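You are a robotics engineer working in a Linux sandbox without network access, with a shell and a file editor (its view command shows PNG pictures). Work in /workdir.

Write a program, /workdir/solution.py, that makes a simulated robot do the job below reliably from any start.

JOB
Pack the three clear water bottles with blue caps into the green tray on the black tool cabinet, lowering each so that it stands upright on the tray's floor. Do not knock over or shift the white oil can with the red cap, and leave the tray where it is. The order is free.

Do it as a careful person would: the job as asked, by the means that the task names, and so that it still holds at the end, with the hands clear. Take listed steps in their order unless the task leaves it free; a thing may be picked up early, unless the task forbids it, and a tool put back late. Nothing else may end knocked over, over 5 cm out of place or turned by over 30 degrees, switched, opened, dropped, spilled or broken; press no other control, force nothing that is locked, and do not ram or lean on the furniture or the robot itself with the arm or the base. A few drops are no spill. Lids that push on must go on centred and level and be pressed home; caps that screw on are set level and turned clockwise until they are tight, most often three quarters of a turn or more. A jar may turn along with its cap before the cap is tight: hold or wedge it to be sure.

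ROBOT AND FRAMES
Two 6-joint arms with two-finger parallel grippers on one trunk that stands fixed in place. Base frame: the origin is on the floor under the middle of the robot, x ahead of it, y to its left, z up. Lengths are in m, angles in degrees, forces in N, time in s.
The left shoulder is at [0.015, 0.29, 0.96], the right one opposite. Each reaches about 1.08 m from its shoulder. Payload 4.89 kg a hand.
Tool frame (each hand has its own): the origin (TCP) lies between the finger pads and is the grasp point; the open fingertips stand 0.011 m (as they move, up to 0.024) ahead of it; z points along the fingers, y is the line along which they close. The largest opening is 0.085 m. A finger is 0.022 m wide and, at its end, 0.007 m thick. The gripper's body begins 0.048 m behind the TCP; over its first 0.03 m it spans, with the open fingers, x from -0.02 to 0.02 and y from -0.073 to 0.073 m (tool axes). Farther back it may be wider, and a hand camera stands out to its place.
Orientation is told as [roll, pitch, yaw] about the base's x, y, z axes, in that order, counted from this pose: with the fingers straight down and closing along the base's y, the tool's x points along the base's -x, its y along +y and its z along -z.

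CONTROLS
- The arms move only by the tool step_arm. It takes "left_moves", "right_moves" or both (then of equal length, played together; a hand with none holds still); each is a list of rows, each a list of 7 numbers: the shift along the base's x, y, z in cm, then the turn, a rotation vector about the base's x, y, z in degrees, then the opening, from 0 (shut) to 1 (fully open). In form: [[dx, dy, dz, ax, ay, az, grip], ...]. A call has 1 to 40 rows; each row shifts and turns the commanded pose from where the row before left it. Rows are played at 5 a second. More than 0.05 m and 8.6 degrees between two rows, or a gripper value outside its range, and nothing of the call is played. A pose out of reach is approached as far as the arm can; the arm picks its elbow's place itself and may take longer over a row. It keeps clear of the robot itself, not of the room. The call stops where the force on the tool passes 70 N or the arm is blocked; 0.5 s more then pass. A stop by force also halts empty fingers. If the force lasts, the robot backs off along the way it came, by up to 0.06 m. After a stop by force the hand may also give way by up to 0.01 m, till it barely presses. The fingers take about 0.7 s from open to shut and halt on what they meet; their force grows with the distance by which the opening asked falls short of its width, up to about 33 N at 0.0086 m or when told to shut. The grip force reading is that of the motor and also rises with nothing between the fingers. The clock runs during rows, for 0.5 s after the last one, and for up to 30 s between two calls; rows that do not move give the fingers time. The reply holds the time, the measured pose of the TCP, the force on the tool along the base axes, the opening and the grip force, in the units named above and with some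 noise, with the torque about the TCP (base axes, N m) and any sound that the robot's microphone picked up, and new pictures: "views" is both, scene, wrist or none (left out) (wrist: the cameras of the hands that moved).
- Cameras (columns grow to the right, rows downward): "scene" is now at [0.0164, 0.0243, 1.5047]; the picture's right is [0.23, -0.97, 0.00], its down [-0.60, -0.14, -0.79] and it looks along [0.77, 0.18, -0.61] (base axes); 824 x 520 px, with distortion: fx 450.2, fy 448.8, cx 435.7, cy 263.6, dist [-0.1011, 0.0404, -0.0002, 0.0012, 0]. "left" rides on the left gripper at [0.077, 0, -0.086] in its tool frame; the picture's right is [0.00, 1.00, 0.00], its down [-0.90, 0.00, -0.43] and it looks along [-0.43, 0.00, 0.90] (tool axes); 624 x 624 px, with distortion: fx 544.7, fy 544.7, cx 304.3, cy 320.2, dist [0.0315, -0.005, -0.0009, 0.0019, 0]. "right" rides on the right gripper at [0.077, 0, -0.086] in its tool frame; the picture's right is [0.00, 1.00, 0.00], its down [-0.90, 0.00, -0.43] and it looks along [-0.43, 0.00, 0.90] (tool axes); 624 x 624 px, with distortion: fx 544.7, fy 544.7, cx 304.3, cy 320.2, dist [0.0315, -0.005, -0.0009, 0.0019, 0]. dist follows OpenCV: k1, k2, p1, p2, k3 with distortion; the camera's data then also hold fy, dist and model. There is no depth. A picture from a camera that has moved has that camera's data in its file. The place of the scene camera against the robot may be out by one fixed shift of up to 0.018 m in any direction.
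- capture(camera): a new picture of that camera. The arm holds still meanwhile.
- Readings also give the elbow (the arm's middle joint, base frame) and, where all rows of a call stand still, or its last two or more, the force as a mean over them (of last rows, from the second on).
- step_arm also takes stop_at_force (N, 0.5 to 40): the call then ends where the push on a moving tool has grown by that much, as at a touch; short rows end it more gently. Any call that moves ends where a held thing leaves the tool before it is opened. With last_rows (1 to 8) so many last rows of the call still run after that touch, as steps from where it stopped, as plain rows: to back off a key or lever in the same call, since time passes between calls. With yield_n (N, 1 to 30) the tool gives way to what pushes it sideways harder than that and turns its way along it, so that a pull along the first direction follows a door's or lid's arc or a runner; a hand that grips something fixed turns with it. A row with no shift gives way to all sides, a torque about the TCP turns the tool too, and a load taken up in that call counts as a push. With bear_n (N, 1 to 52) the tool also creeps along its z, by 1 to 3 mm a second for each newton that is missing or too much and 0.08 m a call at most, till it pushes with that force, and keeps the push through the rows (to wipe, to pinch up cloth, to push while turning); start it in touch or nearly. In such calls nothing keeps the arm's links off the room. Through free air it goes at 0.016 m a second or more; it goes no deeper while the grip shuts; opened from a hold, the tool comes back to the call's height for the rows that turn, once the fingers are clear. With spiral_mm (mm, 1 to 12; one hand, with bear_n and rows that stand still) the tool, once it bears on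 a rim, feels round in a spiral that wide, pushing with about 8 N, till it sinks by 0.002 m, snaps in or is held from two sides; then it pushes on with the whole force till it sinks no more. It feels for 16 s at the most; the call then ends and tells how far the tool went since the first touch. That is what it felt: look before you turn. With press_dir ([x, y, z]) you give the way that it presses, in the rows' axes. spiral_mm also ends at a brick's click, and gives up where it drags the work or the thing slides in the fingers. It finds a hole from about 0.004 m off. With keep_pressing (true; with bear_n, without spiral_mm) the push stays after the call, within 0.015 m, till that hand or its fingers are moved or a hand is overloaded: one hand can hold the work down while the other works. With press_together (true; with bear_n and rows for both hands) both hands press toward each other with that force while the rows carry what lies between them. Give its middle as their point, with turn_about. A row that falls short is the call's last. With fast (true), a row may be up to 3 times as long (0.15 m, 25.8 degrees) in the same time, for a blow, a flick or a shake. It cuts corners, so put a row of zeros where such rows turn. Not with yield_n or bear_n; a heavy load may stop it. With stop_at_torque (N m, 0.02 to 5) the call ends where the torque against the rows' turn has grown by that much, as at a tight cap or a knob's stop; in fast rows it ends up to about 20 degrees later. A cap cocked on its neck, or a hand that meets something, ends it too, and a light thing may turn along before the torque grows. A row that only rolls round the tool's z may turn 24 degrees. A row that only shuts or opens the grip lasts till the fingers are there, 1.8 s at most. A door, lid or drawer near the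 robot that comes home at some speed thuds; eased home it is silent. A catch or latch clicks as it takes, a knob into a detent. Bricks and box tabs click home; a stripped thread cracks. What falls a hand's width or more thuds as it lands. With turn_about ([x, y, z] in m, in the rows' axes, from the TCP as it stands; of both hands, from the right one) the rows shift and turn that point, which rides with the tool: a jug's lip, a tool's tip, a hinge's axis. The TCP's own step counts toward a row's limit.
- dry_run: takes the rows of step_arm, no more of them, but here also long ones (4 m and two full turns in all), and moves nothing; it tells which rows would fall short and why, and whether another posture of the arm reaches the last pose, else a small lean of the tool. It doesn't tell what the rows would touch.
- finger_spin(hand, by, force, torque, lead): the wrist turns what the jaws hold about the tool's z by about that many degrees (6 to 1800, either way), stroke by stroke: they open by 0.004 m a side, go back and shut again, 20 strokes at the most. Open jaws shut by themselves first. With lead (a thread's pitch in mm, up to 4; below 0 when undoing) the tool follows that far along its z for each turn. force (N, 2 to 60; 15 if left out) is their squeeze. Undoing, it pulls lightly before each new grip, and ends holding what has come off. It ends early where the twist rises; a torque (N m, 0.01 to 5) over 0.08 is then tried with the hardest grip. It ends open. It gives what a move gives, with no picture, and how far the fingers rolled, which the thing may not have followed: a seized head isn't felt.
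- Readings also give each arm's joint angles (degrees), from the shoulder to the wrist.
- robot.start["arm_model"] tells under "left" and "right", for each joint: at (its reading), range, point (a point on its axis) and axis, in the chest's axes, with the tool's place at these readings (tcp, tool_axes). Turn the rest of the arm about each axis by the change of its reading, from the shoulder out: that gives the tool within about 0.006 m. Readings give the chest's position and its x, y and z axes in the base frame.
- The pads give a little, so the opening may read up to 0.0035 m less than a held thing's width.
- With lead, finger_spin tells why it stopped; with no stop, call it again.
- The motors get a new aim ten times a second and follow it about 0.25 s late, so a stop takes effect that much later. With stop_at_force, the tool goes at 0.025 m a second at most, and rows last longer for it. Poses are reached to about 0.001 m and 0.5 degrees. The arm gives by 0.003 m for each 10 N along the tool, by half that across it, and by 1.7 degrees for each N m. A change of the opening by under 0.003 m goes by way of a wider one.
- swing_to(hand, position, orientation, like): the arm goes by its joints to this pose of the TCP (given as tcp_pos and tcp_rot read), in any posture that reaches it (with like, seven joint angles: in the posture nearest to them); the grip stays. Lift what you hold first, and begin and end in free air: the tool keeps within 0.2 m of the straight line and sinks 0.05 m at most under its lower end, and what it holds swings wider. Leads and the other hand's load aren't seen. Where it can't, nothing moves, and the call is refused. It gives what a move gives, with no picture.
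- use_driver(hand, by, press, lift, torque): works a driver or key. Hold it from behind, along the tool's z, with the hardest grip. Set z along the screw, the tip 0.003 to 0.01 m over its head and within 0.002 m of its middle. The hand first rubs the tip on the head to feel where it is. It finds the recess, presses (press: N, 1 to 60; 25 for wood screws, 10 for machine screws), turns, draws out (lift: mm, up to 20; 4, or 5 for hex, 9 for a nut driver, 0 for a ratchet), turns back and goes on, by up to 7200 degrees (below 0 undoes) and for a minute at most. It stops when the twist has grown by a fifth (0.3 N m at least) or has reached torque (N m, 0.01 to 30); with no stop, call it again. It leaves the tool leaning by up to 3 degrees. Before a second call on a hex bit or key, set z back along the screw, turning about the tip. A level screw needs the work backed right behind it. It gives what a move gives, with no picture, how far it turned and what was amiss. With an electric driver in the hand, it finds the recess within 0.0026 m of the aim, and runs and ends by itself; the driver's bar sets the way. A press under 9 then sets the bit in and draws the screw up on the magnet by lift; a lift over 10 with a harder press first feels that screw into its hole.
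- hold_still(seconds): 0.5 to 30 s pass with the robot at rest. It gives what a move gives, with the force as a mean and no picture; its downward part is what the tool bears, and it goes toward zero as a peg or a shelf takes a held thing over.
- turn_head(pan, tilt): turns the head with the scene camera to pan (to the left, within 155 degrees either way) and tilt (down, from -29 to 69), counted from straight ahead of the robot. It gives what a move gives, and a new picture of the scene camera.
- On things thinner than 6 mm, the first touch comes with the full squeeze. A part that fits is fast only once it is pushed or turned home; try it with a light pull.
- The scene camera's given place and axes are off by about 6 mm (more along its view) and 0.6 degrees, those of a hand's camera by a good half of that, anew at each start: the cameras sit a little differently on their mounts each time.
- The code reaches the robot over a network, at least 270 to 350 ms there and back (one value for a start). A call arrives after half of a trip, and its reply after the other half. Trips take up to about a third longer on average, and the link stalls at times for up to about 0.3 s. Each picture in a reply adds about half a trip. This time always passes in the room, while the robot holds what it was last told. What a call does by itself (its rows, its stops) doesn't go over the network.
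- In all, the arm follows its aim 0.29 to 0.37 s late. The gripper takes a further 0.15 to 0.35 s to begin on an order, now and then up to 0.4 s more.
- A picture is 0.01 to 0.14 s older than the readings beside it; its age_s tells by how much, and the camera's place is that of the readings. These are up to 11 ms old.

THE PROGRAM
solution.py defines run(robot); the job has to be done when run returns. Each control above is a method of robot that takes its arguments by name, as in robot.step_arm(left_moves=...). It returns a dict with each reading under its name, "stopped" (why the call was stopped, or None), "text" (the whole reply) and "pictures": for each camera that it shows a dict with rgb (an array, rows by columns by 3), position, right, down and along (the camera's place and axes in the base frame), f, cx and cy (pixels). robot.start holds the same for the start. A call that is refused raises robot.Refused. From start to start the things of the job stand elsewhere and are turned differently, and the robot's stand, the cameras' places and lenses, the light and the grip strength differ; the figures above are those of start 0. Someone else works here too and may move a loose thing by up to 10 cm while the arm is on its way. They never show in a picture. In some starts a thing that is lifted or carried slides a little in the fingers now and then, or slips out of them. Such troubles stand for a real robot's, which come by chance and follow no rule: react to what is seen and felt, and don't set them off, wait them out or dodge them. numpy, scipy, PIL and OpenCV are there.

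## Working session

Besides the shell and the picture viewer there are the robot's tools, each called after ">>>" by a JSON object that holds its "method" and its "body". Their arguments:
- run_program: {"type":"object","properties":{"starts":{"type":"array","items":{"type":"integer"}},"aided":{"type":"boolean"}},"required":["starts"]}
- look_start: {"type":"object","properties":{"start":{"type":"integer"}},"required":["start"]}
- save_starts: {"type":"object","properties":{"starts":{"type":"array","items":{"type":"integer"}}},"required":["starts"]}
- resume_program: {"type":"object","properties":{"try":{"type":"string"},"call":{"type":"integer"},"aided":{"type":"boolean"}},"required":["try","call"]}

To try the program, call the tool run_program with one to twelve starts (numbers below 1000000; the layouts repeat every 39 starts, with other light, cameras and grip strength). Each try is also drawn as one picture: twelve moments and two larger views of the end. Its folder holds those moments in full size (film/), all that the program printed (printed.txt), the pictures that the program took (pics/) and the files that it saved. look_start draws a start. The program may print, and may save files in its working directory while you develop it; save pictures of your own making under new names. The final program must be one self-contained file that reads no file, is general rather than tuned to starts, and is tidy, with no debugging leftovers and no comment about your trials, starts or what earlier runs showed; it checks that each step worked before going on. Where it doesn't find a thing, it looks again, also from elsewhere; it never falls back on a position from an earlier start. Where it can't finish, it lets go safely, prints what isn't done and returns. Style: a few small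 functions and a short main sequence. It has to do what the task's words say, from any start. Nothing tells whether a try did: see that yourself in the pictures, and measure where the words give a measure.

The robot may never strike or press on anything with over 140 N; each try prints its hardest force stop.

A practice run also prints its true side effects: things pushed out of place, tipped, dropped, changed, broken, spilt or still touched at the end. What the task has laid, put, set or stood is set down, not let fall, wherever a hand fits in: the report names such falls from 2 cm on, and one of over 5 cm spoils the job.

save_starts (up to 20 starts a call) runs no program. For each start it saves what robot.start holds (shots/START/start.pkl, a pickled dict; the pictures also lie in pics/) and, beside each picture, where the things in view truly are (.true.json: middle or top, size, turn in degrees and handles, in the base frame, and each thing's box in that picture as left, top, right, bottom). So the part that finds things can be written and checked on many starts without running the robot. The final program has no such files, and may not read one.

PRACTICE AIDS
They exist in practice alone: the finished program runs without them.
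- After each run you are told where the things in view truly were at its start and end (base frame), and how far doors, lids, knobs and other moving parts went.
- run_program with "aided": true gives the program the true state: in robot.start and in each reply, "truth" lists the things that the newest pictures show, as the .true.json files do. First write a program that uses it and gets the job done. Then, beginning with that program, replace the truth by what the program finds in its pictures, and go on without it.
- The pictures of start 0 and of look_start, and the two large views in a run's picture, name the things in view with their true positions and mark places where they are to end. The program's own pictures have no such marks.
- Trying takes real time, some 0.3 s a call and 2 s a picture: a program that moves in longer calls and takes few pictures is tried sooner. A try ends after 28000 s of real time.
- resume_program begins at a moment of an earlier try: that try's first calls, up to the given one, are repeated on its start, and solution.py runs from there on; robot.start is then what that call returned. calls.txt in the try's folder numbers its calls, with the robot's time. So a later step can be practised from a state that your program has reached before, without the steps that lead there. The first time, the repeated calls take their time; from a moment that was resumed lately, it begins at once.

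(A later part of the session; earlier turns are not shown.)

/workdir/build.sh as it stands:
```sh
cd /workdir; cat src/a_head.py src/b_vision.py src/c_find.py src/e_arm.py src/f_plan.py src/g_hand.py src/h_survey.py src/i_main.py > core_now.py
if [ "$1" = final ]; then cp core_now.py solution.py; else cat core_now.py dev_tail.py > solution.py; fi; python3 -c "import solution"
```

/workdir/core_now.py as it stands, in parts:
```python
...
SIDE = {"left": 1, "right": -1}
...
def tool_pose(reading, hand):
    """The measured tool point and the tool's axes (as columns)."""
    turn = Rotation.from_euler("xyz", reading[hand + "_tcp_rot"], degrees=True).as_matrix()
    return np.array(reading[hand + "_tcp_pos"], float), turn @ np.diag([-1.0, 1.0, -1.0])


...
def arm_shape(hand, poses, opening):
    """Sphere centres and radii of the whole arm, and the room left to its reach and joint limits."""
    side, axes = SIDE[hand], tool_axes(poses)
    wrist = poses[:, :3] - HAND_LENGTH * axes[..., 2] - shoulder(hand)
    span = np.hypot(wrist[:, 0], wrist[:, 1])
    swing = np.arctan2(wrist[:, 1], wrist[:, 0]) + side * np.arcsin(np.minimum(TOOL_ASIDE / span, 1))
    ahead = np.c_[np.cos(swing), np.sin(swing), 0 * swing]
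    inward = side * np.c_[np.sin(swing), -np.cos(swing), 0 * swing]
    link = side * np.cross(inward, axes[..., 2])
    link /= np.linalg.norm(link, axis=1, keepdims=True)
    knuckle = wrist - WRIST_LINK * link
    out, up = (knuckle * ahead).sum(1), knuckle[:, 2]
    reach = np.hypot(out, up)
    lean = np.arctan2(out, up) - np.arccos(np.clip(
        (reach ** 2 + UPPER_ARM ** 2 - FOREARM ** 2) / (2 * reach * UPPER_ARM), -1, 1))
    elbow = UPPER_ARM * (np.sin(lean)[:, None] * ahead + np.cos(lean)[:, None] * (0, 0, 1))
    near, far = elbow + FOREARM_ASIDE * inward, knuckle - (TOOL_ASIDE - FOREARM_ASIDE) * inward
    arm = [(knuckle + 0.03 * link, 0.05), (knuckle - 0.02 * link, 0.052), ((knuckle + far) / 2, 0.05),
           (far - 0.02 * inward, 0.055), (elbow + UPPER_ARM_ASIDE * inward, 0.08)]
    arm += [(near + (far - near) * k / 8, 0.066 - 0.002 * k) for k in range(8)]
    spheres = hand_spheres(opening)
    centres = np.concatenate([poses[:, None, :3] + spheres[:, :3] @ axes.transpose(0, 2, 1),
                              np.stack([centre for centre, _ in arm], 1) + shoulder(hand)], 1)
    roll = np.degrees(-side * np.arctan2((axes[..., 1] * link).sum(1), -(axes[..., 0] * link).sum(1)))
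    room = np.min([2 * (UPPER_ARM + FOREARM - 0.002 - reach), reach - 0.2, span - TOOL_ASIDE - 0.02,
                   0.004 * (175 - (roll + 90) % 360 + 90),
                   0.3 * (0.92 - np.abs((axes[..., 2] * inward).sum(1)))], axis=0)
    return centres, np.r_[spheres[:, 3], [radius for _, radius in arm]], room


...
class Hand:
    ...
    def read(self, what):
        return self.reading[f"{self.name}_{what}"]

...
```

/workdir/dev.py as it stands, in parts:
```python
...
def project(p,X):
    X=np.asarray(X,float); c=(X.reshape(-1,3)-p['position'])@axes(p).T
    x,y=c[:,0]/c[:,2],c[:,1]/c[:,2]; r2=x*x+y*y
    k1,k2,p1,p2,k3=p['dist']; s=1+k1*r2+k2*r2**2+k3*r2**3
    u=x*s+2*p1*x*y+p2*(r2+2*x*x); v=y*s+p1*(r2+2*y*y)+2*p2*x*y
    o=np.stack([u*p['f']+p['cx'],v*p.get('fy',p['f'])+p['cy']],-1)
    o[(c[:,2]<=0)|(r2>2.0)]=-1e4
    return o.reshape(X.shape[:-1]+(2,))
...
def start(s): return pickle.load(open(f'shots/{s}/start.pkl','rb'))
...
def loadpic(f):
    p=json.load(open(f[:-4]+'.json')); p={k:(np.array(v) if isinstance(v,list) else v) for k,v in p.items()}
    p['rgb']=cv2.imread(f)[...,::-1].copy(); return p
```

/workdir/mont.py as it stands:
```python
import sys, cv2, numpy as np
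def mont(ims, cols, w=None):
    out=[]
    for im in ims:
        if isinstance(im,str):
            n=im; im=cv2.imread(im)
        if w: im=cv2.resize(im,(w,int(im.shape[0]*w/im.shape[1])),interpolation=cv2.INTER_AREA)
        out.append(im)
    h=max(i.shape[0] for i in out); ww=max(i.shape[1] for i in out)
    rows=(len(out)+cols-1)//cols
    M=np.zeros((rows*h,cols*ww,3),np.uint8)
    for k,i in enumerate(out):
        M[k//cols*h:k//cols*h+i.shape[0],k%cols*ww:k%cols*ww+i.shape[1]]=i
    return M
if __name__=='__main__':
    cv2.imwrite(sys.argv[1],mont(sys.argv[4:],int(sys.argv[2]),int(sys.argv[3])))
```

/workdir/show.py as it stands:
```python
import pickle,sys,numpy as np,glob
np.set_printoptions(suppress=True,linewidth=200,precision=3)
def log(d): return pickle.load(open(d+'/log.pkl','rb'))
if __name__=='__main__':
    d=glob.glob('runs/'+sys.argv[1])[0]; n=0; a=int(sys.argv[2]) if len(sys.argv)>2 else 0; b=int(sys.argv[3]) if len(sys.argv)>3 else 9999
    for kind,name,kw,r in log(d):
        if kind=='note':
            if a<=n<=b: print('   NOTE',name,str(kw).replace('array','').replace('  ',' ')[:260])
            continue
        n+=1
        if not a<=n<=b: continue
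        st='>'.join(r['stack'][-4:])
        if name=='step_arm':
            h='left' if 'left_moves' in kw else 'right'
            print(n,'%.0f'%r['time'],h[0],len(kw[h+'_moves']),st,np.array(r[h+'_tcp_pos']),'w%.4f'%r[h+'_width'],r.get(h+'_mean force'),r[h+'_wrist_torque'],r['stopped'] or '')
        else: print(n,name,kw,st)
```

View /workdir/v/a.png

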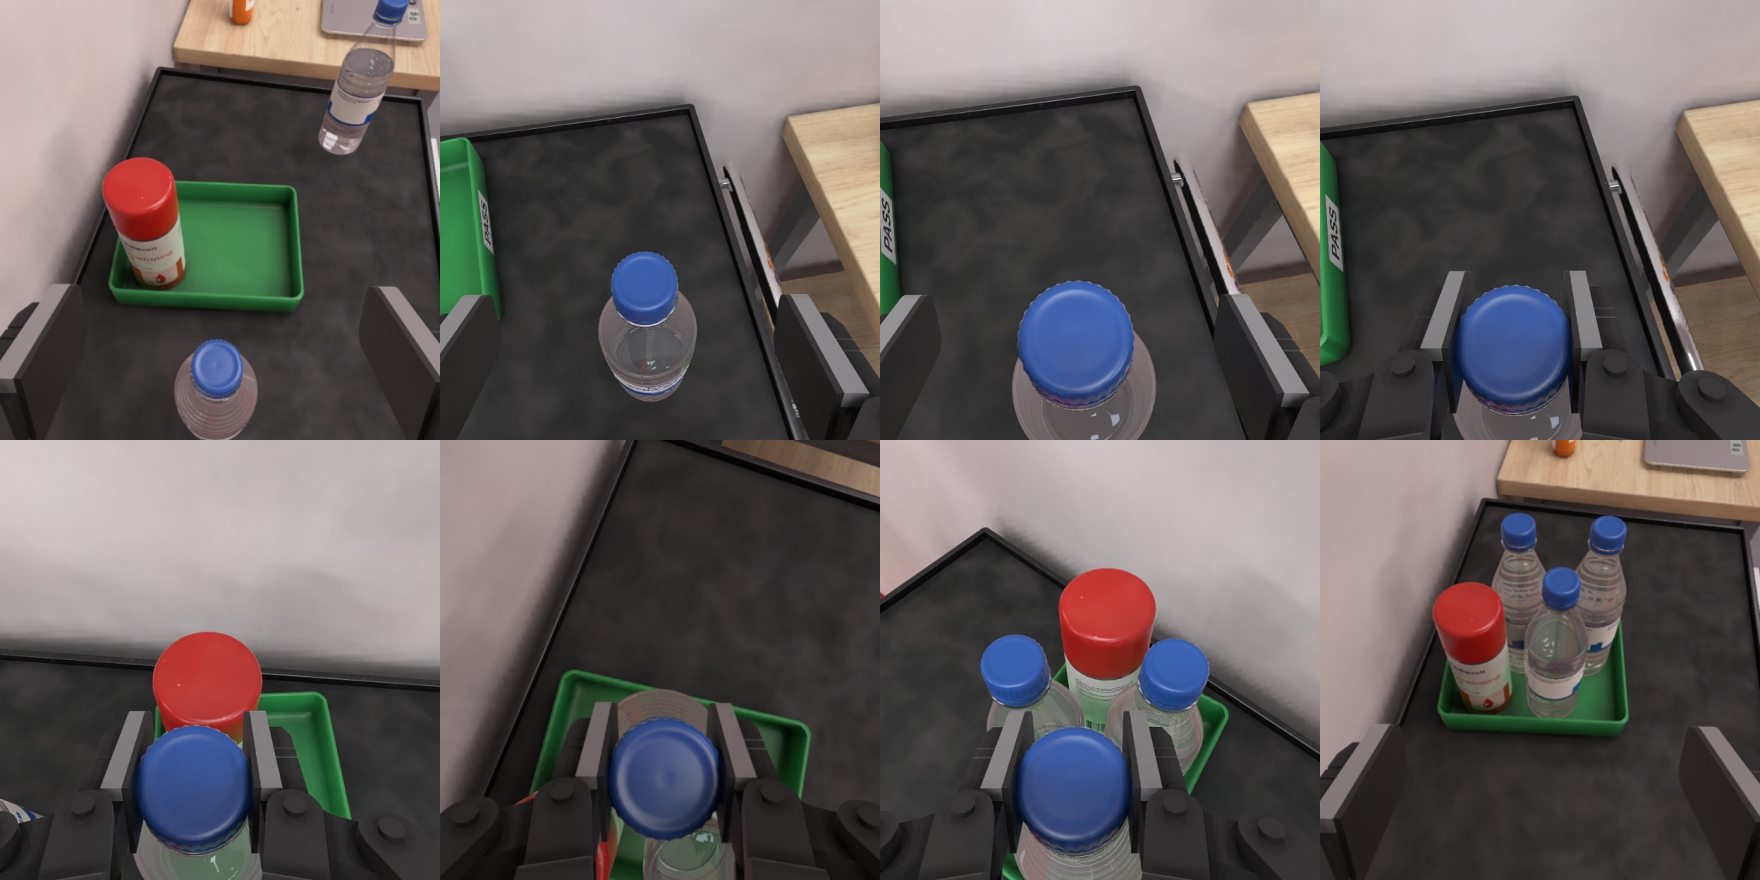

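>>> {"method": "run_program", "body": {"starts": [1,2,3,4,5,6,7,11,14,17,18,34], "aided": true}}

```text
start 1: the program ran to its end; ended at 296 s after 74 calls; force stops 0; side effects: none; picture: runs/007_start1/film.png
truly, at the start (base frame, m): water bottle middle [0.788, -0.643, 1.066], turned 101.0 degrees; water bottle middle [0.532, -0.248, 1.066], turned 104.0 degrees; water bottle middle [0.636, -0.215, 1.066], turned 0.0 degrees; penetrating oil can middle [0.544, -0.358, 1.045], turned -86.0 degrees; lid middle [0.532, -0.248, 1.17], turned 104.0 degrees; lid middle [0.544, -0.358, 1.117], turned -86.0 degrees; lid middle [0.636, -0.215, 1.17], turned 0.0 degrees; parts tray middle [0.578, -0.416, 0.982], turned -86.0 degrees; top tool cabinet drawer middle [0.501, -0.5, 0.872], slid to 0.0 (shut 0.0, open 0.375); lid middle [0.788, -0.643, 1.17], turned 101.0 degrees; second tool cabinet drawer middle [0.501, -0.5, 0.779], slid to 0.0 (shut 0.0, open 0.375)
truly, at the end (base frame, m): water bottle middle [0.547, -0.439, 1.07], turned 166.0 degrees; water bottle middle [0.61, -0.398, 1.07], turned 39.0 degrees; water bottle middle [0.611, -0.477, 1.07], turned 92.0 degrees; penetrating oil can middle [0.544, -0.358, 1.045], turned -86.0 degrees; lid middle [0.547, -0.439, 1.174], turned 166.0 degrees; lid middle [0.61, -0.398, 1.174], turned 39.0 degrees; lid middle [0.611, -0.477, 1.174], turned 92.0 degrees; lid middle [0.544, -0.358, 1.117], turned -86.0 degrees
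truly, parts that move: top tool cabinet drawer slides from 0 (shut) to 375 (open) mm: 0 at the start, 0 to 0 on the way, 0 at the end; second tool cabinet drawer slides from 0 (shut) to 375 (open) mm: 0 at the start, 0 to 0 on the way, 0 at the end
real 594 s, 74 calls

start 2: the program ran to its end; ended at 181 s after 43 calls; force stops 0; side effects: stock water/cap is still touched; picture: runs/007_start2/film.png
truly, at the start (base frame, m): water bottle middle [0.878, -0.059, 1.066], turned -19.0 degrees; pass tray top [0.704, 0.006, 0.964], turned -45.0 degrees; water bottle middle [0.766, 0.145, 1.066], turned -29.0 degrees; water bottle middle [0.77, 0.296, 1.066], turned -58.0 degrees; penetrating oil can middle [0.641, 0.027, 1.045], turned -45.0 degrees; lid middle [0.641, 0.027, 1.117], turned -45.0 degrees; lid middle [0.77, 0.296, 1.17], turned -58.0 degrees; parts tray middle [0.704, 0.006, 0.982], turned -45.0 degrees; lid middle [0.766, 0.145, 1.17], turned -29.0 degrees; lid middle [0.878, -0.059, 1.17], turned -20.0 degrees
truly, at the end (base frame, m): water bottle middle [0.768, -0.015, 1.07], turned -5.0 degrees; pass tray top [0.704, 0.006, 0.964], turned -45.0 degrees; water bottle middle [0.766, 0.145, 1.066], turned -29.0 degrees; water bottle middle [0.77, 0.295, 1.082], turned -58.0 degrees; penetrating oil can middle [0.641, 0.027, 1.045], turned -45.0 degrees; lid middle [0.77, 0.294, 1.186], turned -58.0 degrees; lid middle [0.766, 0.145, 1.17], turned -29.0 degrees; lid middle [0.641, 0.027, 1.117], turned -45.0 degrees; lid middle [0.768, -0.015, 1.174], turned -5.0 degrees; parts tray middle [0.704, 0.006, 0.982], turned -45.0 degrees; top tool cabinet drawer middle [0.708, 0.001, 0.872], slid to 0.0 (shut 0.0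, open 0.375)
truly, parts that move: top tool cabinet drawer slides from 0 (shut) to 375 (open) mm: 0 at the start, 0 to 0 on the way, 0 at the end; second tool cabinet drawer slides from 0 (shut) to 375 (open) mm: 0 at the start, 0 to 0 on the way, 0 at the end
move)
    ~~~~~~~~^^^^^^^^^^^^^^^^^^
  File "solution.py", line 693, in transfer
    carry(hand, raised(move.leave, OVER_RIM - TRAY_WALL if in_tray(move.scene, move.leave[:2]) else 0.015), move.scene)
    ~~~~~^^^^^^^^^^^^^^^^^^^^^^^^^^^^^^^^^^^^^^^^^^^^^^^^^^^^^^^^^^^^^^^^^^^^^^^^^^^^^^^^^^^^^^^^^^^^^^^^^^^^^^^^^^^^^^
  File "solution.py", line 672, in carry
    path = route(hand.pose, goal, room_at, np.array([0.05, 0.05, 0.02, 0, 12]), TOP + GRASP_HEIGHT + 0.015, 15)
  File "solution.py", line 360, in route
    raise Trouble("there is no free path")
<run_path>.Trouble: there is no free path

real 386 s, 43 calls

start 3: the program ran to its end; ended at 315 s after 82 calls; force stops 0; side effects: none; picture: runs/007_start3/film.png
truly, at the start (base frame, m): water bottle middle [0.919, -0.103, 1.066], turned -174.0 degrees; pass tray top [0.874, 0.184, 0.964], turned -128.0 degrees; water bottle middle [0.648, 0.109, 1.066], turned -28.0 degrees; water bottle middle [0.651, 0.264, 1.066], turned 32.0 degrees; penetrating oil can middle [0.888, 0.25, 1.045], turned -128.0 degrees; lid middle [0.651, 0.264, 1.17], turned 32.0 degrees; lid middle [0.648, 0.109, 1.17], turned -28.0 degrees
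truly, at the end (base frame, m): water bottle middle [0.861, 0.116, 1.07], turned -164.0 degrees; water bottle middle [0.837, 0.189, 1.07], turned -38.0 degrees; water bottle middle [0.914, 0.176, 1.07], turned 27.0 degrees; penetrating oil can middle [0.888, 0.25, 1.045], turned -128.0 degrees
truly, parts that move: top tool cabinet drawer slides from 0 (shut) to 375 (open) mm: 0 at the start, 0 to 0 on the way, 0 at the end; second tool cabinet drawer slides from 0 (shut) to 375 (open) mm: 0 at the start, 0 to 0 on the way, 0 at the end
real 598 s, 82 calls

start 4: the program ran to its end; ended at 331 s after 83 calls; force stops 0; side effects: none; picture: runs/007_start4/film.png
truly, at the start (base frame, m): water bottle middle [0.981, -0.126, 1.066], turned -178.0 degrees; pass tray top [0.87, 0.182, 0.964], turned 161.0 degrees; water bottle middle [0.646, 0.057, 1.066], turned 49.0 degrees; water bottle middle [0.73, 0.325, 1.066], turned 25.0 degrees; penetrating oil can middle [0.937, 0.191, 1.045], turned 161.0 degrees; lid middle [0.73, 0.325, 1.17], turned 25.0 degrees; lid middle [0.646, 0.057, 1.17], turned 49.0 degrees
truly, at the end (base frame, m): water bottle middle [0.874, 0.142, 1.07], turned -157.0 degrees; water bottle middle [0.804, 0.17, 1.07], turned 40.0 degrees; water bottle middle [0.859, 0.221, 1.07], turned 25.0 degrees; penetrating oil can middle [0.937, 0.191, 1.045], turned 161.0 degrees
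truly, parts that move: top tool cabinet drawer slides from 0 (shut) to 375 (open) mm: 0 at the start, 0 to 0 on the way, 0 at the end; second tool cabinet drawer slides from 0 (shut) to 375 (open) mm: 0 at the start, 0 to 0 on the way, 0 at the end; scan spray bottle trigger turns from 0 (shut) to 20 (open) degrees: -0 at the start, -0 to -0 on the way, -0 at the end
real 631 s, 83 calls

start 5: the program ran to its end; ended at 362 s after 88 calls; force stops 0; side effects: none; picture: runs/007_start5/film.png
truly, at the start (base frame, m): water bottle middle [0.919, 0.016, 1.066], turned 31.0 degrees; pass tray top [0.723, 0.161, 0.964], turned 149.0 degrees; water bottle middle [0.614, -0.001, 1.066], turned 144.0 degrees; water bottle middle [0.612, 0.325, 1.066], turned 103.0 degrees; penetrating oil can middle [0.79, 0.156, 1.045], turned 149.0 degrees; lid middle [0.612, 0.325, 1.17], turned 103.0 degrees; lid middle [0.614, -0.001, 1.17], turned 144.0 degrees; lid middle [0.79, 0.156, 1.117], turned 149.0 degrees; parts tray middle [0.723, 0.161, 0.982], turned 149.0 degrees
truly, at the end (base frame, m): water bottle middle [0.72, 0.122, 1.07], turned 36.0 degrees; water bottle middle [0.722, 0.199, 1.07], turned 169.0 degrees; water bottle middle [0.653, 0.163, 1.07], turned 128.0 degrees; penetrating oil can middle [0.79, 0.156, 1.045], turned 149.0 degrees; lid middle [0.653, 0.163, 1.174], turned 128.0 degrees
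truly, parts that move: top tool cabinet drawer slides from 0 (shut) to 375 (open) mm: 0 at the start, 0 to 0 on the way, 0 at the end; second tool cabinet drawer slides from 0 (shut) to 375 (open) mm: 0 at the start, 0 to 0 on the way, 0 at the end
real 669 s, 88 calls

start 6: the program ran to its end; ended at 342 s after 84 calls; force stops 0; side effects: none; picture: runs/007_start6/film.png
truly, at the start (base frame, m): water bottle middle [0.863, -0.068, 1.066], turned 170.0 degrees; pass tray top [0.93, 0.093, 0.964], turned 137.0 degrees; water bottle middle [0.556, 0.156, 1.066], turned -90.0 degrees; water bottle middle [0.776, 0.374, 1.066], turned 105.0 degrees; penetrating oil can middle [0.994, 0.074, 1.045], turned 137.0 degrees; lid middle [0.556, 0.156, 1.17], turned -90.0 degrees
truly, at the end (base frame, m): water bottle middle [0.92, 0.055, 1.07], turned 170.0 degrees; water bottle middle [0.936, 0.131, 1.07], turned -75.0 degrees; water bottle middle [0.865, 0.109, 1.07], turned 79.0 degrees; penetrating oil can middle [0.994, 0.074, 1.045], turned 137.0 degrees
truly, parts that move: top tool cabinet drawer slides from 0 (shut) to 375 (open) mm: 0 at the start, 0 to 0 on the way, 0 at the end; second tool cabinet drawer slides from 0 (shut) to 375 (open) mm: 0 at the start, 0 to 0 on the way, 0 at the end
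real 618 s, 84 calls

start 7: the program ran to its end; ended at 308 s after 82 calls; force stops 0; side effects: none; picture: runs/007_start7/film.png
truly, at the start (base frame, m): water bottle middle [0.747, -0.119, 1.066], turned 11.0 degrees; pass tray top [0.948, 0.014, 0.964], turned 178.0 degrees; water bottle middle [0.542, 0.071, 1.066], turned 11.0 degrees; water bottle middle [0.814, 0.274, 1.066], turned 34.0 degrees; penetrating oil can middle [1.009, 0.042, 1.045], turned 178.0 degrees; lid middle [0.542, 0.071, 1.17], turned 11.0 degrees; lid middle [0.747, -0.119, 1.17], turned 11.0 degrees; lid middle [0.814, 0.274, 1.17], turned 34.0 degrees
truly, at the end (base frame, m): water bottle middle [0.967, -0.017, 1.07], turned 17.0 degrees; pass tray top [0.948, 0.014, 0.964], turned 178.0 degrees; water bottle middle [0.926, 0.048, 1.07], turned 26.0 degrees; water bottle middle [0.889, -0.018, 1.07], turned 19.0 degrees; penetrating oil can middle [1.009, 0.042, 1.045], turned 178.0 degrees
truly, parts that move: top tool cabinet drawer slides from 0 (shut) to 375 (open) mm: 0 at the start, 0 to 0 on the way, 0 at the end; second tool cabinet drawer slides from 0 (shut) to 375 (open) mm: 0 at the start, 0 to 0 on the way, 0 at the end
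real 580 s, 82 calls

start 11: the program ran to its end; ended at 349 s after 86 calls; force stops 0; side effects: none; picture: runs/007_start11/film.png
truly, at the start (base frame, m): water bottle middle [0.952, 0.206, 1.066], turned 125.0 degrees; pass tray top [0.783, 0.033, 0.964], turned 14.0 degrees; water bottle middle [0.515, 0.189, 1.066], turned 30.0 degrees; water bottle middle [0.706, 0.366, 1.066], turned 25.0 degrees; penetrating oil can middle [0.733, -0.011, 1.045], turned 14.0 degrees; lid middle [0.515, 0.189, 1.17], turned 30.0 degrees; lid middle [0.706, 0.366, 1.17], turned 25.0 degrees; lid middle [0.733, -0.011, 1.117], turned 14.0 degrees
truly, at the end (base frame, m): water bottle middle [0.836, 0.081, 1.07], turned 100.0 degrees; pass tray top [0.783, 0.033, 0.964], turned 14.0 degrees; water bottle middle [0.812, 0.007, 1.07], turned -10.0 degrees; water bottle middle [0.759, 0.062, 1.07], turned -10.0 degrees; penetrating oil can middle [0.733, -0.011, 1.045], turned 14.0 degrees
truly, parts that move: top tool cabinet drawer slides from 0 (shut) to 375 (open) mm: 0 at the start, 0 to 0 on the way, 0 at the end; second tool cabinet drawer slides from 0 (shut) to 375 (open) mm: 0 at the start, 0 to 0 on the way, 0 at the end
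real 631 s, 86 calls

start 14: the program ran to its end; ended at 338 s after 82 calls; force stops 0; side effects: none; picture: runs/007_start14/film.png
truly, at the start (base frame, m): water bottle middle [0.879, -0.097, 1.066], turned 127.0 degrees; pass tray top [0.865, 0.135, 0.964], turned -110.0 degrees; water bottle middle [0.557, 0.211, 1.066], turned 109.0 degrees; water bottle middle [0.812, 0.407, 1.066], turned -11.0 degrees; penetrating oil can middle [0.857, 0.202, 1.045], turned -110.0 degrees; lid middle [0.557, 0.211, 1.17], turned 109.0 degrees; lid middle [0.857, 0.202, 1.117], turned -110.0 degrees
truly, at the end (base frame, m): water bottle middle [0.872, 0.069, 1.07], turned 153.0 degrees; water bottle middle [0.827, 0.13, 1.07], turned 99.0 degrees; water bottle middle [0.901, 0.143, 1.07], turned -66.0 degrees; penetrating oil can middle [0.857, 0.202, 1.045], turned -110.0 degrees
truly, parts that move: top tool cabinet drawer slides from 0 (shut) to 375 (open) mm: 0 at the start, 0 to 0 on the way, 0 at the end; second tool cabinet drawer slides from 0 (shut) to 375 (open) mm: 0 at the start, 0 to 0 on the way, 0 at the end
real 637 s, 82 calls

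start 17: the program ran to its end; ended at 328 s after 83 calls; force stops 0; side effects: none; picture: runs/007_start17/film.png
truly, at the start (base frame, m): water bottle middle [1.045, -0.085, 1.066], turned 11.0 degrees; pass tray top [0.901, 0.148, 0.964], turned -80.0 degrees; water bottle middle [0.778, -0.018, 1.066], turned 171.0 degrees; water bottle middle [0.649, 0.211, 1.066], turned 114.0 degrees; penetrating oil can middle [0.861, 0.202, 1.045], turned -80.0 degrees; lid middle [0.649, 0.211, 1.17], turned 114.0 degrees; lid middle [0.861, 0.202, 1.117], turned -80.0 degrees; lid middle [0.778, -0.018, 1.17], turned 171.0 degrees
truly, at the end (base frame, m): water bottle middle [0.943, 0.092, 1.07], turned 31.0 degrees; water bottle middle [0.932, 0.171, 1.07], turned -139.0 degrees; water bottle middle [0.874, 0.121, 1.07], turned 84.0 degrees; penetrating oil can middle [0.861, 0.202, 1.045], turned -80.0 degrees
truly, parts that move: top tool cabinet drawer slides from 0 (shut) to 375 (open) mm: 0 at the start, 0 to 0 on the way, 0 at the end; second tool cabinet drawer slides from 0 (shut) to 375 (open) mm: 0 at the start, 0 to 0 on the way, 0 at the end; scan spray bottle trigger turns from 0 (shut) to 20 (open) degrees: -0 at the start, -0 to -0 on the way, -0 at the end
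real 604 s, 83 calls

start 18: the program ran to its end; ended at 338 s after 80 calls; force stops 0; side effects: none; picture: runs/007_start18/film.png
truly, at the start (base frame, m): water bottle middle [1.001, 0.172, 1.066], turned 11.0 degrees; pass tray top [0.759, 0.086, 0.964], turned -129.0 degrees; water bottle middle [0.675, 0.239, 1.066], turned 148.0 degrees; water bottle middle [0.779, 0.32, 1.066], turned 1.0 degrees; penetrating oil can middle [0.774, 0.152, 1.045], turned -129.0 degrees; lid middle [0.675, 0.239, 1.17], turned 148.0 degrees; lid middle [0.779, 0.32, 1.17], turned 1.0 degrees; lid middle [0.774, 0.152, 1.117], turned -129.0 degrees
truly, at the end (base frame, m): water bottle middle [0.794, 0.081, 1.07], turned -44.0 degrees; water bottle middle [0.743, 0.018, 1.07], turned 138.0 degrees; water bottle middle [0.717, 0.091, 1.07], turned -34.0 degrees; penetrating oil can middle [0.774, 0.152, 1.045], turned -129.0 degrees
truly, parts that move: top tool cabinet drawer slides from 0 (shut) to 375 (open) mm: 0 at the start, 0 to 0 on the way, 0 at the end; second tool cabinet drawer slides from 0 (shut) to 375 (open) mm: 0 at the start, 0 to 0 on the way, 0 at the end
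real 606 s, 80 calls

start 34: the program ran to its end; ended at 344 s after 86 calls; force stops 0; side effects: none; picture: runs/007_start34/film.png
truly, at the start (base frame, m): water bottle middle [0.937, 0.168, 1.066], turned 82.0 degrees; pass tray top [0.726, 0.06, 0.964], turned -41.0 degrees; water bottle middle [0.507, 0.173, 1.066], turned 167.0 degrees; water bottle middle [0.855, 0.332, 1.066], turned 134.0 degrees; penetrating oil can middle [0.661, 0.076, 1.045], turned -41.0 degrees; lid middle [0.507, 0.173, 1.17], turned 167.0 degrees; lid middle [0.661, 0.076, 1.117], turned -41.0 degrees; parts tray middle [0.726, 0.06, 0.982], turned -41.0 degrees; lid middle [0.855, 0.332, 1.17], turned 134.0 degrees
truly, at the end (base frame, m): water bottle middle [0.794, 0.045, 1.07], turned 47.0 degrees; water bottle middle [0.734, 0.095, 1.07], turned 167.0 degrees; water bottle middle [0.721, 0.018, 1.07], turned 99.0 degrees; penetrating oil can middle [0.661, 0.076, 1.045], turned -41.0 degrees
truly, parts that move: top tool cabinet drawer slides from 0 (shut) to 375 (open) mm: 0 at the start, 0 to 0 on the way, 0 at the end; second tool cabinet drawer slides from 0 (shut) to 375 (open) mm: 0 at the start, 0 to 0 on the way, 0 at the end
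real 623 s, 86 calls
```

```bash
cd /workdir && cat > ana.py <<'E'
from show import *
import os
def turned(xy,d):
    c,s=np.cos(np.radians(d)),np.sin(np.radians(d)); return np.array([c*xy[0]-s*xy[1],s*xy[0]+c*xy[1]])
for d in sorted(glob.glob('runs/'+sys.argv[1]),key=lambda d:(d.split('_')[0],int(d.split('start')[1]))):
    L=log(d); last={}; out=[]; n=0
    for kind,name,kw,r in L:
        if kind=='note': continue
        n+=1
        if name=='step_arm':
            h='left' if 'left_moves' in kw else 'right'; last=r
            if r['stopped'] and 'set_down' not in r['stack']: out.append('STOP%d:%s'%(n,r['stopped'][:60]))
            if 'set_down' in r['stack']: out.append('z%.3f'%r[h+'_tcp_pos'][2])
        elif name=='capture' and r.get('truth') and last and last[h+'_width']<.04:
            B=[t for t in r['truth'] if t['name']=='water bottle']; p=np.array(last[h+'_tcp_pos'])
            if not B: continue
            t=min(B,key=lambda t:np.linalg.norm(t['centre'][:2]-p[:2])); dd=(np.array(t['centre'])-p+(0,0,.1))*1000
            out.append('(%.0f,%.0f,%.0f|%s)'%(*dd,t['tilt']))
    print(os.path.basename(d),' '.join(out))
E
python3 ana.py '007_*'; python3 show.py 007_start2 30 | grep -A3 NOTE
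```

```text
007_start1 (1,1,1|0) (1,0,1|0) z1.170 (2,-1,1|1) (2,-0,0|0) (2,2,-0|0) z1.171 (1,2,0|0) (2,1,-0|0) (-1,1,-1|0) z1.172 (-2,1,-1|0)
007_start2 (0,-0,1|0) (-0,-1,1|0) z1.169 (0,-0,2|0) (-1,1,-1|0)
007_start3 (-0,-1,-1|0) (1,-1,-0|0) z1.171 (1,-1,-1|0) (-1,-0,1|0) (0,-1,-0|0) z1.170 (1,-1,1|0) (-2,1,1|0) (-1,2,0|0) z1.170 (-2,2,1|0)
007_start4 (-0,-0,-1|0) (-0,0,-0|0) z1.171 (0,-0,-0|0) (-1,-0,2|0) (-0,-0,2|0) z1.168 (-1,-0,3|0) (2,1,-1|1) (3,1,-1|1) z1.172 (2,1,-1|1)
007_start5 (1,-1,-1|0) (2,-0,-1|0) z1.172 (2,-1,-1|0) (-1,-1,2|0) (-1,-1,2|0) z1.168 (-1,-1,3|0) (-1,0,-1|0) (-0,0,-0|0) z1.171 (0,-0,-1|0)
007_start6 (-0,1,-2|0) (-1,1,-1|0) z1.172 (-1,1,-1|0) (0,-1,-0|0) (-0,-1,-1|0) z1.171 (-0,-1,-0|0) (-0,1,0|0) (0,1,-0|1) z1.171 (0,0,-0|1)
007_start7 (2,1,1|0) (2,2,1|1) z1.169 (2,2,2|1) (-1,2,2|0) (-2,2,1|0) z1.169 (-2,2,2|0) (1,1,1|0) (1,1,1|0) z1.169 (1,1,1|0)
007_start11 (0,0,-1|0) (0,1,-0|0) z1.171 (0,1,0|0) (1,0,1|0) (1,-0,1|1) z1.170 (0,-1,1|1) (-3,1,0|0) (-1,3,0|0) z1.170 (-2,3,1|0)
007_start14 (0,0,2|0) (0,1,3|0) z1.168 (-0,0,3|0) (-1,-0,1|0) (-1,-0,0|0) z1.170 (-1,0,1|0) (-2,2,-1|0) (-1,2,-1|0) z1.171 (-1,2,0|1)
007_start17 (0,-2,1|0) (1,-2,0|0) z1.170 (2,-1,1|0) (-3,-1,0|0) (-2,-3,1|0) z1.170 (-2,-2,1|0) (0,1,1|0) (0,0,2|0) z1.169 (-0,-0,2|0)
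007_start18 (-2,1,0|0) (-0,1,0|0) z1.170 (-1,1,1|0) (0,2,2|0) (-0,1,3|1) z1.168 (1,1,3|0) (-0,1,-0|1) (1,0,0|0) z1.171 (1,0,0|0)
007_start34 (0,0,2|0) (0,-0,1|0) z1.169 (1,-0,2|0) (9,-1,-16|0) (9,-6,-15|0) z1.186 (8,-6,-15|0) (1,-0,1|0) (0,0,1|0) z1.169 (0,-0,1|0)
   NOTE scene (([ 0.77 ,  0.07 , -44.797]), ([ 0.703,  0.006, 133.688]), ([0.639, 0.027]), [([ 0.766, -0.016]), ([0.767, 0.143]), ([0.77, 0.3 ])])
   NOTE move ('left', ([ 0.77 ,  0.3 ,  1.166, 45.  , -10.  ]), ([ 0.692, -0.03 ,  1.17 , 45.  , -40.  ]), (([ 0.77 ,  0.07 , -44.797]), ([ 0.703,  0.006, 133.688]), ([0.639, 0.027]), [([ 0.766, -0.016]), ([0.767, 0.143])]))
33 156 r 28 take_turn>travel>follow>play [ 0.44  -0.4    1.471] w0.0849 [0.17, -0.23, -0.05] [-0.01, -0.01, 0.0] 
34 158 l 5 transfer>pick_up>grip>play [0.441 0.4   1.472] w0.0851 [0.06, 0.11, 0.16] [0.0, 0.04, 0.02] 
35 165 l 21 pick_up>travel>follow>play [0.732 0.307 1.232] w0.0851 [0.25, -0.2, -0.23] [-0.03, 0.02, -0.01] 
```

```bash
cd /workdir && python3 show.py 007_start34 36 52 | cut -c1-170;  ls runs/007_start34/pics | grep png | tr '\n' ' '
```

```text
36 160 r 27 take_turn>travel>follow>play [ 0.44 -0.4   1.47] w0.0853 [0.0, -0.16, -0.1] [0.0, 0.03, 0.02] 
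37 167 l 22 look_at>travel>follow>play [0.646 0.406 1.3  ] w0.0853 [-0.14, 0.18, -0.01] [-0.02, 0.01, 0.01] 
38 capture {'camera': 'left'} run>survey>look_at>view
   NOTE scene (([ 0.81 ,  0.099, -44.797]), ([ 0.726,  0.061, 139.031]), ([0.66 , 0.076]), [([0.794, 0.045]), ([0.507, 0.172]), ([0.855, 0.332])])
   NOTE move ('left', ([ 0.855, 0.332, 1.166, 55.  , 0.  ]), ([ 0.721,  0.022,  1.17 , 55.  , -35.  ]), (([ 0.81 ,  0.099, -44.797]), ([ 0.726,  0.061, 139.031]), ([0.66 
39 176 l 5 transfer>pick_up>grip>play [0.646 0.406 1.3  ] w0.0853 [0.11, -0.03, 0.02] [-0.02, 0.0, 0.0] 
40 184 l 21 pick_up>travel>follow>play [0.816 0.334 1.231] w0.0853 [-0.1, 0.03, 0.03] [-0.01, 0.02, -0.01] 
41 capture {'camera': 'scene'} run>transfer>pick_up>view
42 capture {'camera': 'left'} transfer>pick_up>aim>view
43 187 l 12 pick_up>straight>follow>play [0.845 0.333 1.182] w0.0853 None [0.01, 0.03, -0.01] 
44 capture {'camera': 'left'} transfer>pick_up>aim>view
45 190 l 3 pick_up>straight>follow>play [0.846 0.333 1.182] w0.0853 [0.08, -0.11, 0.26] [0.05, -0.01, 0.05] 
46 193 l 5 transfer>pick_up>grip>play [0.845 0.333 1.183] w0.0312 [-0.05, -0.18, 0.38] [-0.05, -0.02, 0.03] 
47 195 l 5 pick_up>straight>follow>play [0.847 0.334 1.197] w0.0312 [0.24, 0.18, -5.06] [0.02, 0.07, 0.01] 
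48 capture {'camera': 'left'} run>run>transfer>view
49 206 l 40 transfer>carry>follow>play [0.712 0.025 1.24 ] w0.0312 None [0.04, 0.05, -0.04] 
50 207 l 2 transfer>carry>follow>play [0.712 0.025 1.24 ] w0.0312 [0.06, 0.01, -5.17] [0.03, 0.06, 0.01] 
51 capture {'camera': 'left'} run>run>transfer>view
52 214 l 31 run>transfer>set_down>play [0.713 0.025 1.186] w0.0312 None [0.04, 0.14, 0.02] stopped in row 30 (left hand): the force on the tool changed by as much as was 
000_left.png 000_right.png 000_scene.png 005_scene.png 008_left.png 013_right.png 018_left.png 023_scene.png 024_left.png 027_left.png 032_left.png 035_left.png 038_left.png 045_scene.png 048_left.png 052_right.png 056_left.png 060_scene.png 061_left.png 063_left.png 068_left.png 072_left.png 074_left.png 081_scene.png 083_left.png 087_right.png 092_scene.png 093_left.png 095_left.png 099_left.png 102_left.png 104_left.png 110_scene.png 112_left.png 
```

```bash
cd /workdir && python3 - <<'E'
from show import *
L=[l for l in log('runs/007_start34') if l[0]=='call']
for i in (39,42,44,45,46,48,51,53):
    k,n,kw,r=L[i]; print(i+1,r['text'][:420].replace('\n',' | ')); print(np.array(r['left_joint angles']), np.array(kw['left_moves'])[:,:3].sum(0))
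E
P=runs/007_start34/pics; python3 mont.py v/a.png 4 440 $P/061_left.png $P/063_left.png $P/068_left.png $P/072_left.png
```

```text
40 time: 183.6 | left_tcp_pos: [0.8164, 0.3338, 1.2313] | left_tcp_rot: [-0.4, 34.9, 178.7] | left_contact_force: [0.1, 0.0, 0.0] | left_mean force: [-0.1, 0.03, 0.03] | left_wrist_torque: [-0.01, 0.02, -0.01] | left_width: 0.0853 | left_grip_force: 0.1 | left_joint angles: [-4.6, 18.5, 0.0, 70.0, 123.4, 87.0, 175.1] | left_elbow: [0.1948, 0.4232, 1.362] | right_tcp_pos: [0.4395, -0.3999, 1.4698] | right_tcp_rot: [-0.5, 39.8, -172.4] | right_c
[ -4.6  18.5   0.   70.  123.4  87.  175.1] [16.973 -7.447 -6.9  ]
43 time: 187.4 | left_tcp_pos: [0.8451, 0.3325, 1.1821] | left_tcp_rot: [-0.4, 34.9, 178.7] | left_contact_force: [0.5, -1.2, 0.2] | left_wrist_torque: [0.01, 0.03, -0.01] | left_width: 0.0853 | left_grip_force: 0.0 | left_joint angles: [-4.3, 22.8, 0.0, 71.3, 128.9, 87.2, 175.4] | left_elbow: [0.2229, 0.4251, 1.3545] | left hand out of reach, approached as far as the arm can: row 8 (row 8: joint 6 at its end (1 is at the shoulder); shor
[ -4.3  22.8   0.   71.3 128.9  87.2 175.4] [ 3.875 -0.062 -6.5  ]
45 time: 189.7 | left_tcp_pos: [0.8455, 0.3334, 1.1822] | left_tcp_rot: [-0.4, 34.9, 178.7] | left_contact_force: [0.3, 0.7, -0.6] | left_mean force: [0.08, -0.11, 0.26] | left_wrist_torque: [0.05, -0.01, 0.05] | left_width: 0.0853 | left_grip_force: 0.0 | left_joint angles: [-4.4, 22.9, 0.0, 71.1, 128.9, 87.1, 175.3] | left_elbow: [0.2274, 0.4269, 1.3528] | right_tcp_pos: [0.4395, -0.3999, 1.4698] | right_tcp_rot: [-0.5, 39.8, -172.4] | right
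[ -4.4  22.9   0.   71.1 128.9  87.1 175.3] [0.062 0.    0.   ]
46 time: 192.7 | left_tcp_pos: [0.8454, 0.3333, 1.1825] | left_tcp_rot: [-0.3, 34.9, 178.7] | left_contact_force: [0.1, -1.6, 1.1] | left_mean force: [-0.05, -0.18, 0.38] | left_wrist_torque: [-0.05, -0.02, 0.03] | left_width: 0.0312 | left_grip_force: 26.5 | left_joint angles: [-4.4, 22.9, 0.0, 71.1, 128.9, 87.0, 175.3] | left_elbow: [0.2274, 0.4269, 1.3528] | right_tcp_pos: [0.4395, -0.3999, 1.4698] | right_tcp_rot: [-0.5, 39.8, -172.4] | ri
[ -4.4  22.9   0.   71.1 128.9  87.  175.3] [0. 0. 0.]
47 time: 194.7 | left_tcp_pos: [0.8465, 0.3337, 1.197] | left_tcp_rot: [-0.4, 35.1, 178.7] | left_contact_force: [0.1, -0.1, -4.9] | left_mean force: [0.24, 0.18, -5.06] | left_wrist_torque: [0.02, 0.07, 0.01] | left_width: 0.0312 | left_grip_force: 27.2 | left_joint angles: [-4.4, 22.9, 0.0, 69.2, 127.0, 87.1, 175.3] | left_elbow: [0.224, 0.4265, 1.3523] | right_tcp_pos: [0.4397, -0.3998, 1.4698] | right_tcp_rot: [-0.5, 39.8, -172.4] | right_
[ -4.4  22.9   0.   69.2 127.   87.1 175.3] [0.  0.  1.5]
49 time: 205.6 | left_tcp_pos: [0.7124, 0.0249, 1.2404] | left_tcp_rot: [-0.6, 35.3, 143.5] | left_contact_force: [0.5, 0.3, -6.3] | left_wrist_torque: [0.04, 0.05, -0.04] | left_width: 0.0312 | left_grip_force: 26.3 | left_joint angles: [17.9, 18.4, 0.0, 68.8, 121.3, 80.0, 164.7] | left_elbow: [0.1887, 0.3733, 1.3608] | right_tcp_pos: [0.4397, -0.3999, 1.4698] | right_tcp_rot: [-0.5, 39.8, -172.4] | right_contact_force: [0.3, 0.3, 0.2] | righ
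[ 17.9  18.4   0.   68.8 121.3  80.  164.7] [-13.344 -30.873   4.4  ]
52 time: 214.5 | left_tcp_pos: [0.7132, 0.0246, 1.1863] | left_tcp_rot: [-0.5, 35.2, 143.6] | left_contact_force: [-1.0, 1.1, -3.5] | left_wrist_torque: [0.04, 0.14, 0.02] | left_width: 0.0312 | left_grip_force: 27.3 | left_joint angles: [17.8, 18.7, 0.0, 76.3, 129.0, 79.9, 164.7] | left_elbow: [0.187, 0.3697, 1.3619] | right_tcp_pos: [0.4396, -0.3999, 1.4698] | right_tcp_rot: [-0.5, 39.8, -172.4] | right_contact_force: [-0.3, -0.2, -0.7] | ri
[ 17.8  18.7   0.   76.3 129.   79.9 164.7] [ 0.   0.  -6.1]
54 time: 217.0 | left_tcp_pos: [0.7131, 0.0234, 1.1861] | left_tcp_rot: [0.1, 35.1, 143.9] | left_contact_force: [1.6, -0.1, 0.2] | left_mean force: [0.15, 0.13, -0.1] | left_wrist_torque: [-0.02, -0.01, -0.03] | left_width: 0.0552 | left_grip_force: 0.0 | left_joint angles: [17.8, 18.8, 0.0, 76.1, 128.6, 79.6, 164.9] | left_elbow: [0.1883, 0.3701, 1.3619] | right_tcp_pos: [0.4395, -0.3999, 1.4698] | right_tcp_rot: [-0.5, 39.8, -172.4] | right
[ 17.8  18.8   0.   76.1 128.6  79.6 164.9] [0. 0. 0.]
```

View /workdir/v/a.png

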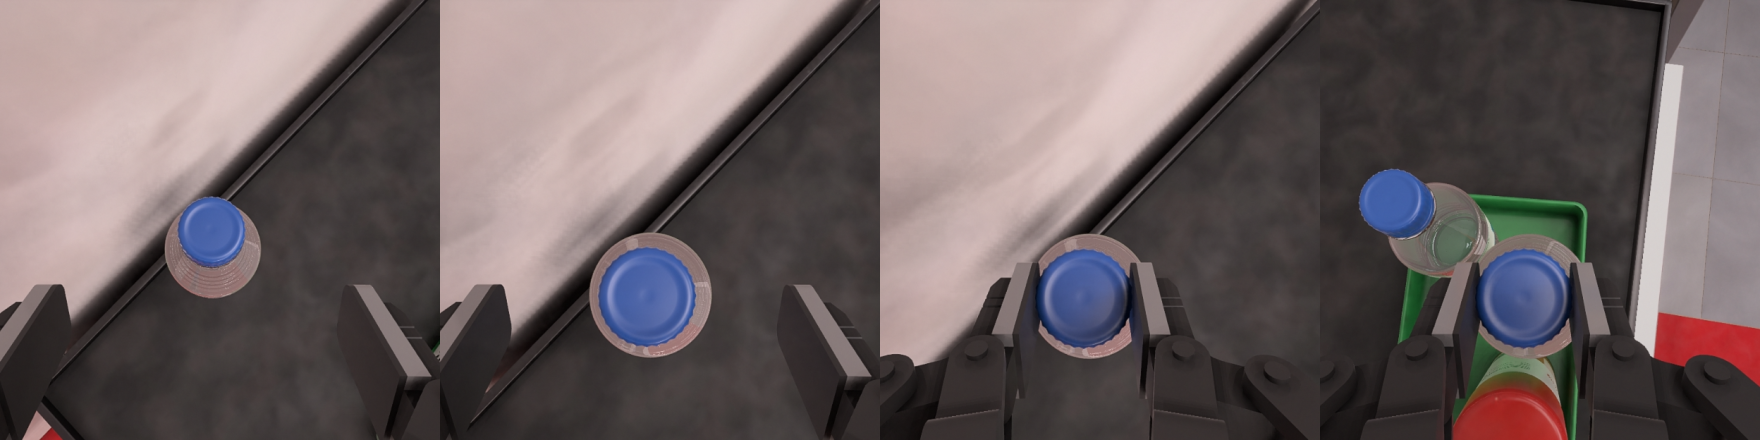

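```bash
cd /workdir && cat > t_j.py <<'E'
from show import *
src=open('core_now.py').read().replace("    return centres, np.r_[spheres[:, 3], [radius for _, radius in arm]], room","    global DBG; DBG=(roll,reach,elbow)\n    return centres, np.r_[spheres[:, 3], [radius for _, radius in arm]], room")
exec(src)
R=[]
for d in sorted(glob.glob('runs/007_*')):
    for kind,name,kw,r in log(d):
        if name!='step_arm': continue
        h='left' if 'left_moves' in kw else 'right'
        if 'out of reach' in r['text']: print(d,r['text'][r['text'].index('out of reach'):][:260].replace('\n',' '))
        p,ax=tool_pose(r,h); hd=np.degrees(np.arctan2(ax[0,1],-ax[1,1])); pt=np.degrees(np.arctan2(-ax[2,2],ax[2,0]))
        arm_shape(h,np.array([[*p,pt,hd]]),1); ja=r[h+'_joint angles']
        R.append((SIDE[h],(DBG[0][0]+90)%360-90,ja[6],ja[3],DBG[1][0],pt))
R=np.array(R)
for s in (1,-1):
    Q=R[R[:,0]==s]; e=Q[:,2]*s-Q[:,1]; print(s,'err',np.percentile(e,[0,5,50,95,100])); print(Q[np.argsort(-Q[:,1])[:6]])
print(R[np.argsort(-R[:,4])[:6]])
E
python3 t_j.py; python3 -c "
from dev import *
m=start(0)['arm_model']['left']; print([ (j['range']) for j in m['joints']] if 'joints' in m else m.keys())"
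```

```text
runs/007_start34 out of reach, approached as far as the arm can: row 8 (row 8: joint 6 at its end (1 is at the shoulder); short by 0.008 m and 1.0 degrees) right_tcp_pos: [0.4395, -0.3999, 1.4698] right_tcp_rot: [-0.5, 39.8, -172.4] right_contact_force: [0.8, 0.0, -0.1] right_
1 err [-0.244 -0.154 -0.005  0.135  0.208]
[[  1.    175.529 175.4    71.3     0.664  55.099]
 [  1.    175.465 175.3    71.1     0.665  55.099]
 [  1.    175.456 175.3    69.2     0.673  54.899]
 [  1.    175.414 175.3    71.1     0.665  55.1  ]
 [  1.    175.259 175.1    70.      0.669  55.099]
 [  1.    173.035 172.9    33.5     0.782  44.9  ]]
-1 err [-342.716 -335.442 -304.032 -165.059  -42.481]
[[ -1.    171.416 171.3    21.9     0.802  20.1  ]
 [ -1.    171.362 171.2    24.7     0.798  20.099]
 [ -1.    171.325 171.2    24.6     0.798  20.2  ]
 [ -1.    171.273 171.2    26.6     0.795  20.2  ]
 [ -1.    170.861 170.7    35.7     0.778  20.1  ]
 [ -1.    168.615 168.5    38.4     0.772  40.   ]]
[[ -1.    166.366 166.2    21.2     0.803  20.199]
 [ -1.    171.416 171.3    21.9     0.802  20.1  ]
 [ -1.     21.181  21.3    22.9     0.8    45.1  ]
 [ -1.    171.325 171.2    24.6     0.798  20.2  ]
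 [ -1.    171.362 171.2    24.7     0.798  20.099]
 [ -1.    171.273 171.2    26.6     0.795  20.2  ]]
dict_keys(['at', 'range', 'point', 'axis', 'slides', 'tcp', 'tool_axes'])
```

```bash
cd /workdir && cat > t_w.py <<'E'
from dev import *
from show import log
exec(open('core_now.py').read())
ims=[]
for d,fs in (('007_start34',['008_left','056_left','061_left']),('007_start2',[]),('007_start14',[]),('007_start18',[]),('007_start11',[])):
    cab=[l[2] for l in log('runs/'+d) if l[0]=='note'][0][0]
    fs=fs or [os.path.basename(f)[:-4] for f in sorted(glob.glob(f'runs/{d}/pics/*.png')) if 'scene' not in f and '000' not in f][:3]
    for f in fs:
        p=loadpic(f'runs/{d}/pics/{f}.png')
        xs=np.arange(-.42,.42,.0015); ys=np.arange(.3,-.3,-.0015)
        xy=turned(np.stack(np.broadcast_arrays(xs[None],ys[:,None]),-1),cab[2])+cab[:2]
        uv=project(p,np.dstack([xy,np.full(xy.shape[:2],.972)])).astype(np.float32)
        im=cv2.remap(np.ascontiguousarray(p['rgb'][...,::-1]),uv[...,0],uv[...,1],cv2.INTER_LINEAR)
        cv2.rectangle(im,(int((.42-.337)/.0015),int((.3-.228)/.0015)),(int((.42+.337)/.0015),int((.3+.228)/.0015)),(0,255,255),1); ims.append(im)
cv2.imwrite('v/a.png',mont(ims[:12],3))
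E
python3 t_w.py
```

```text
(no output)
```

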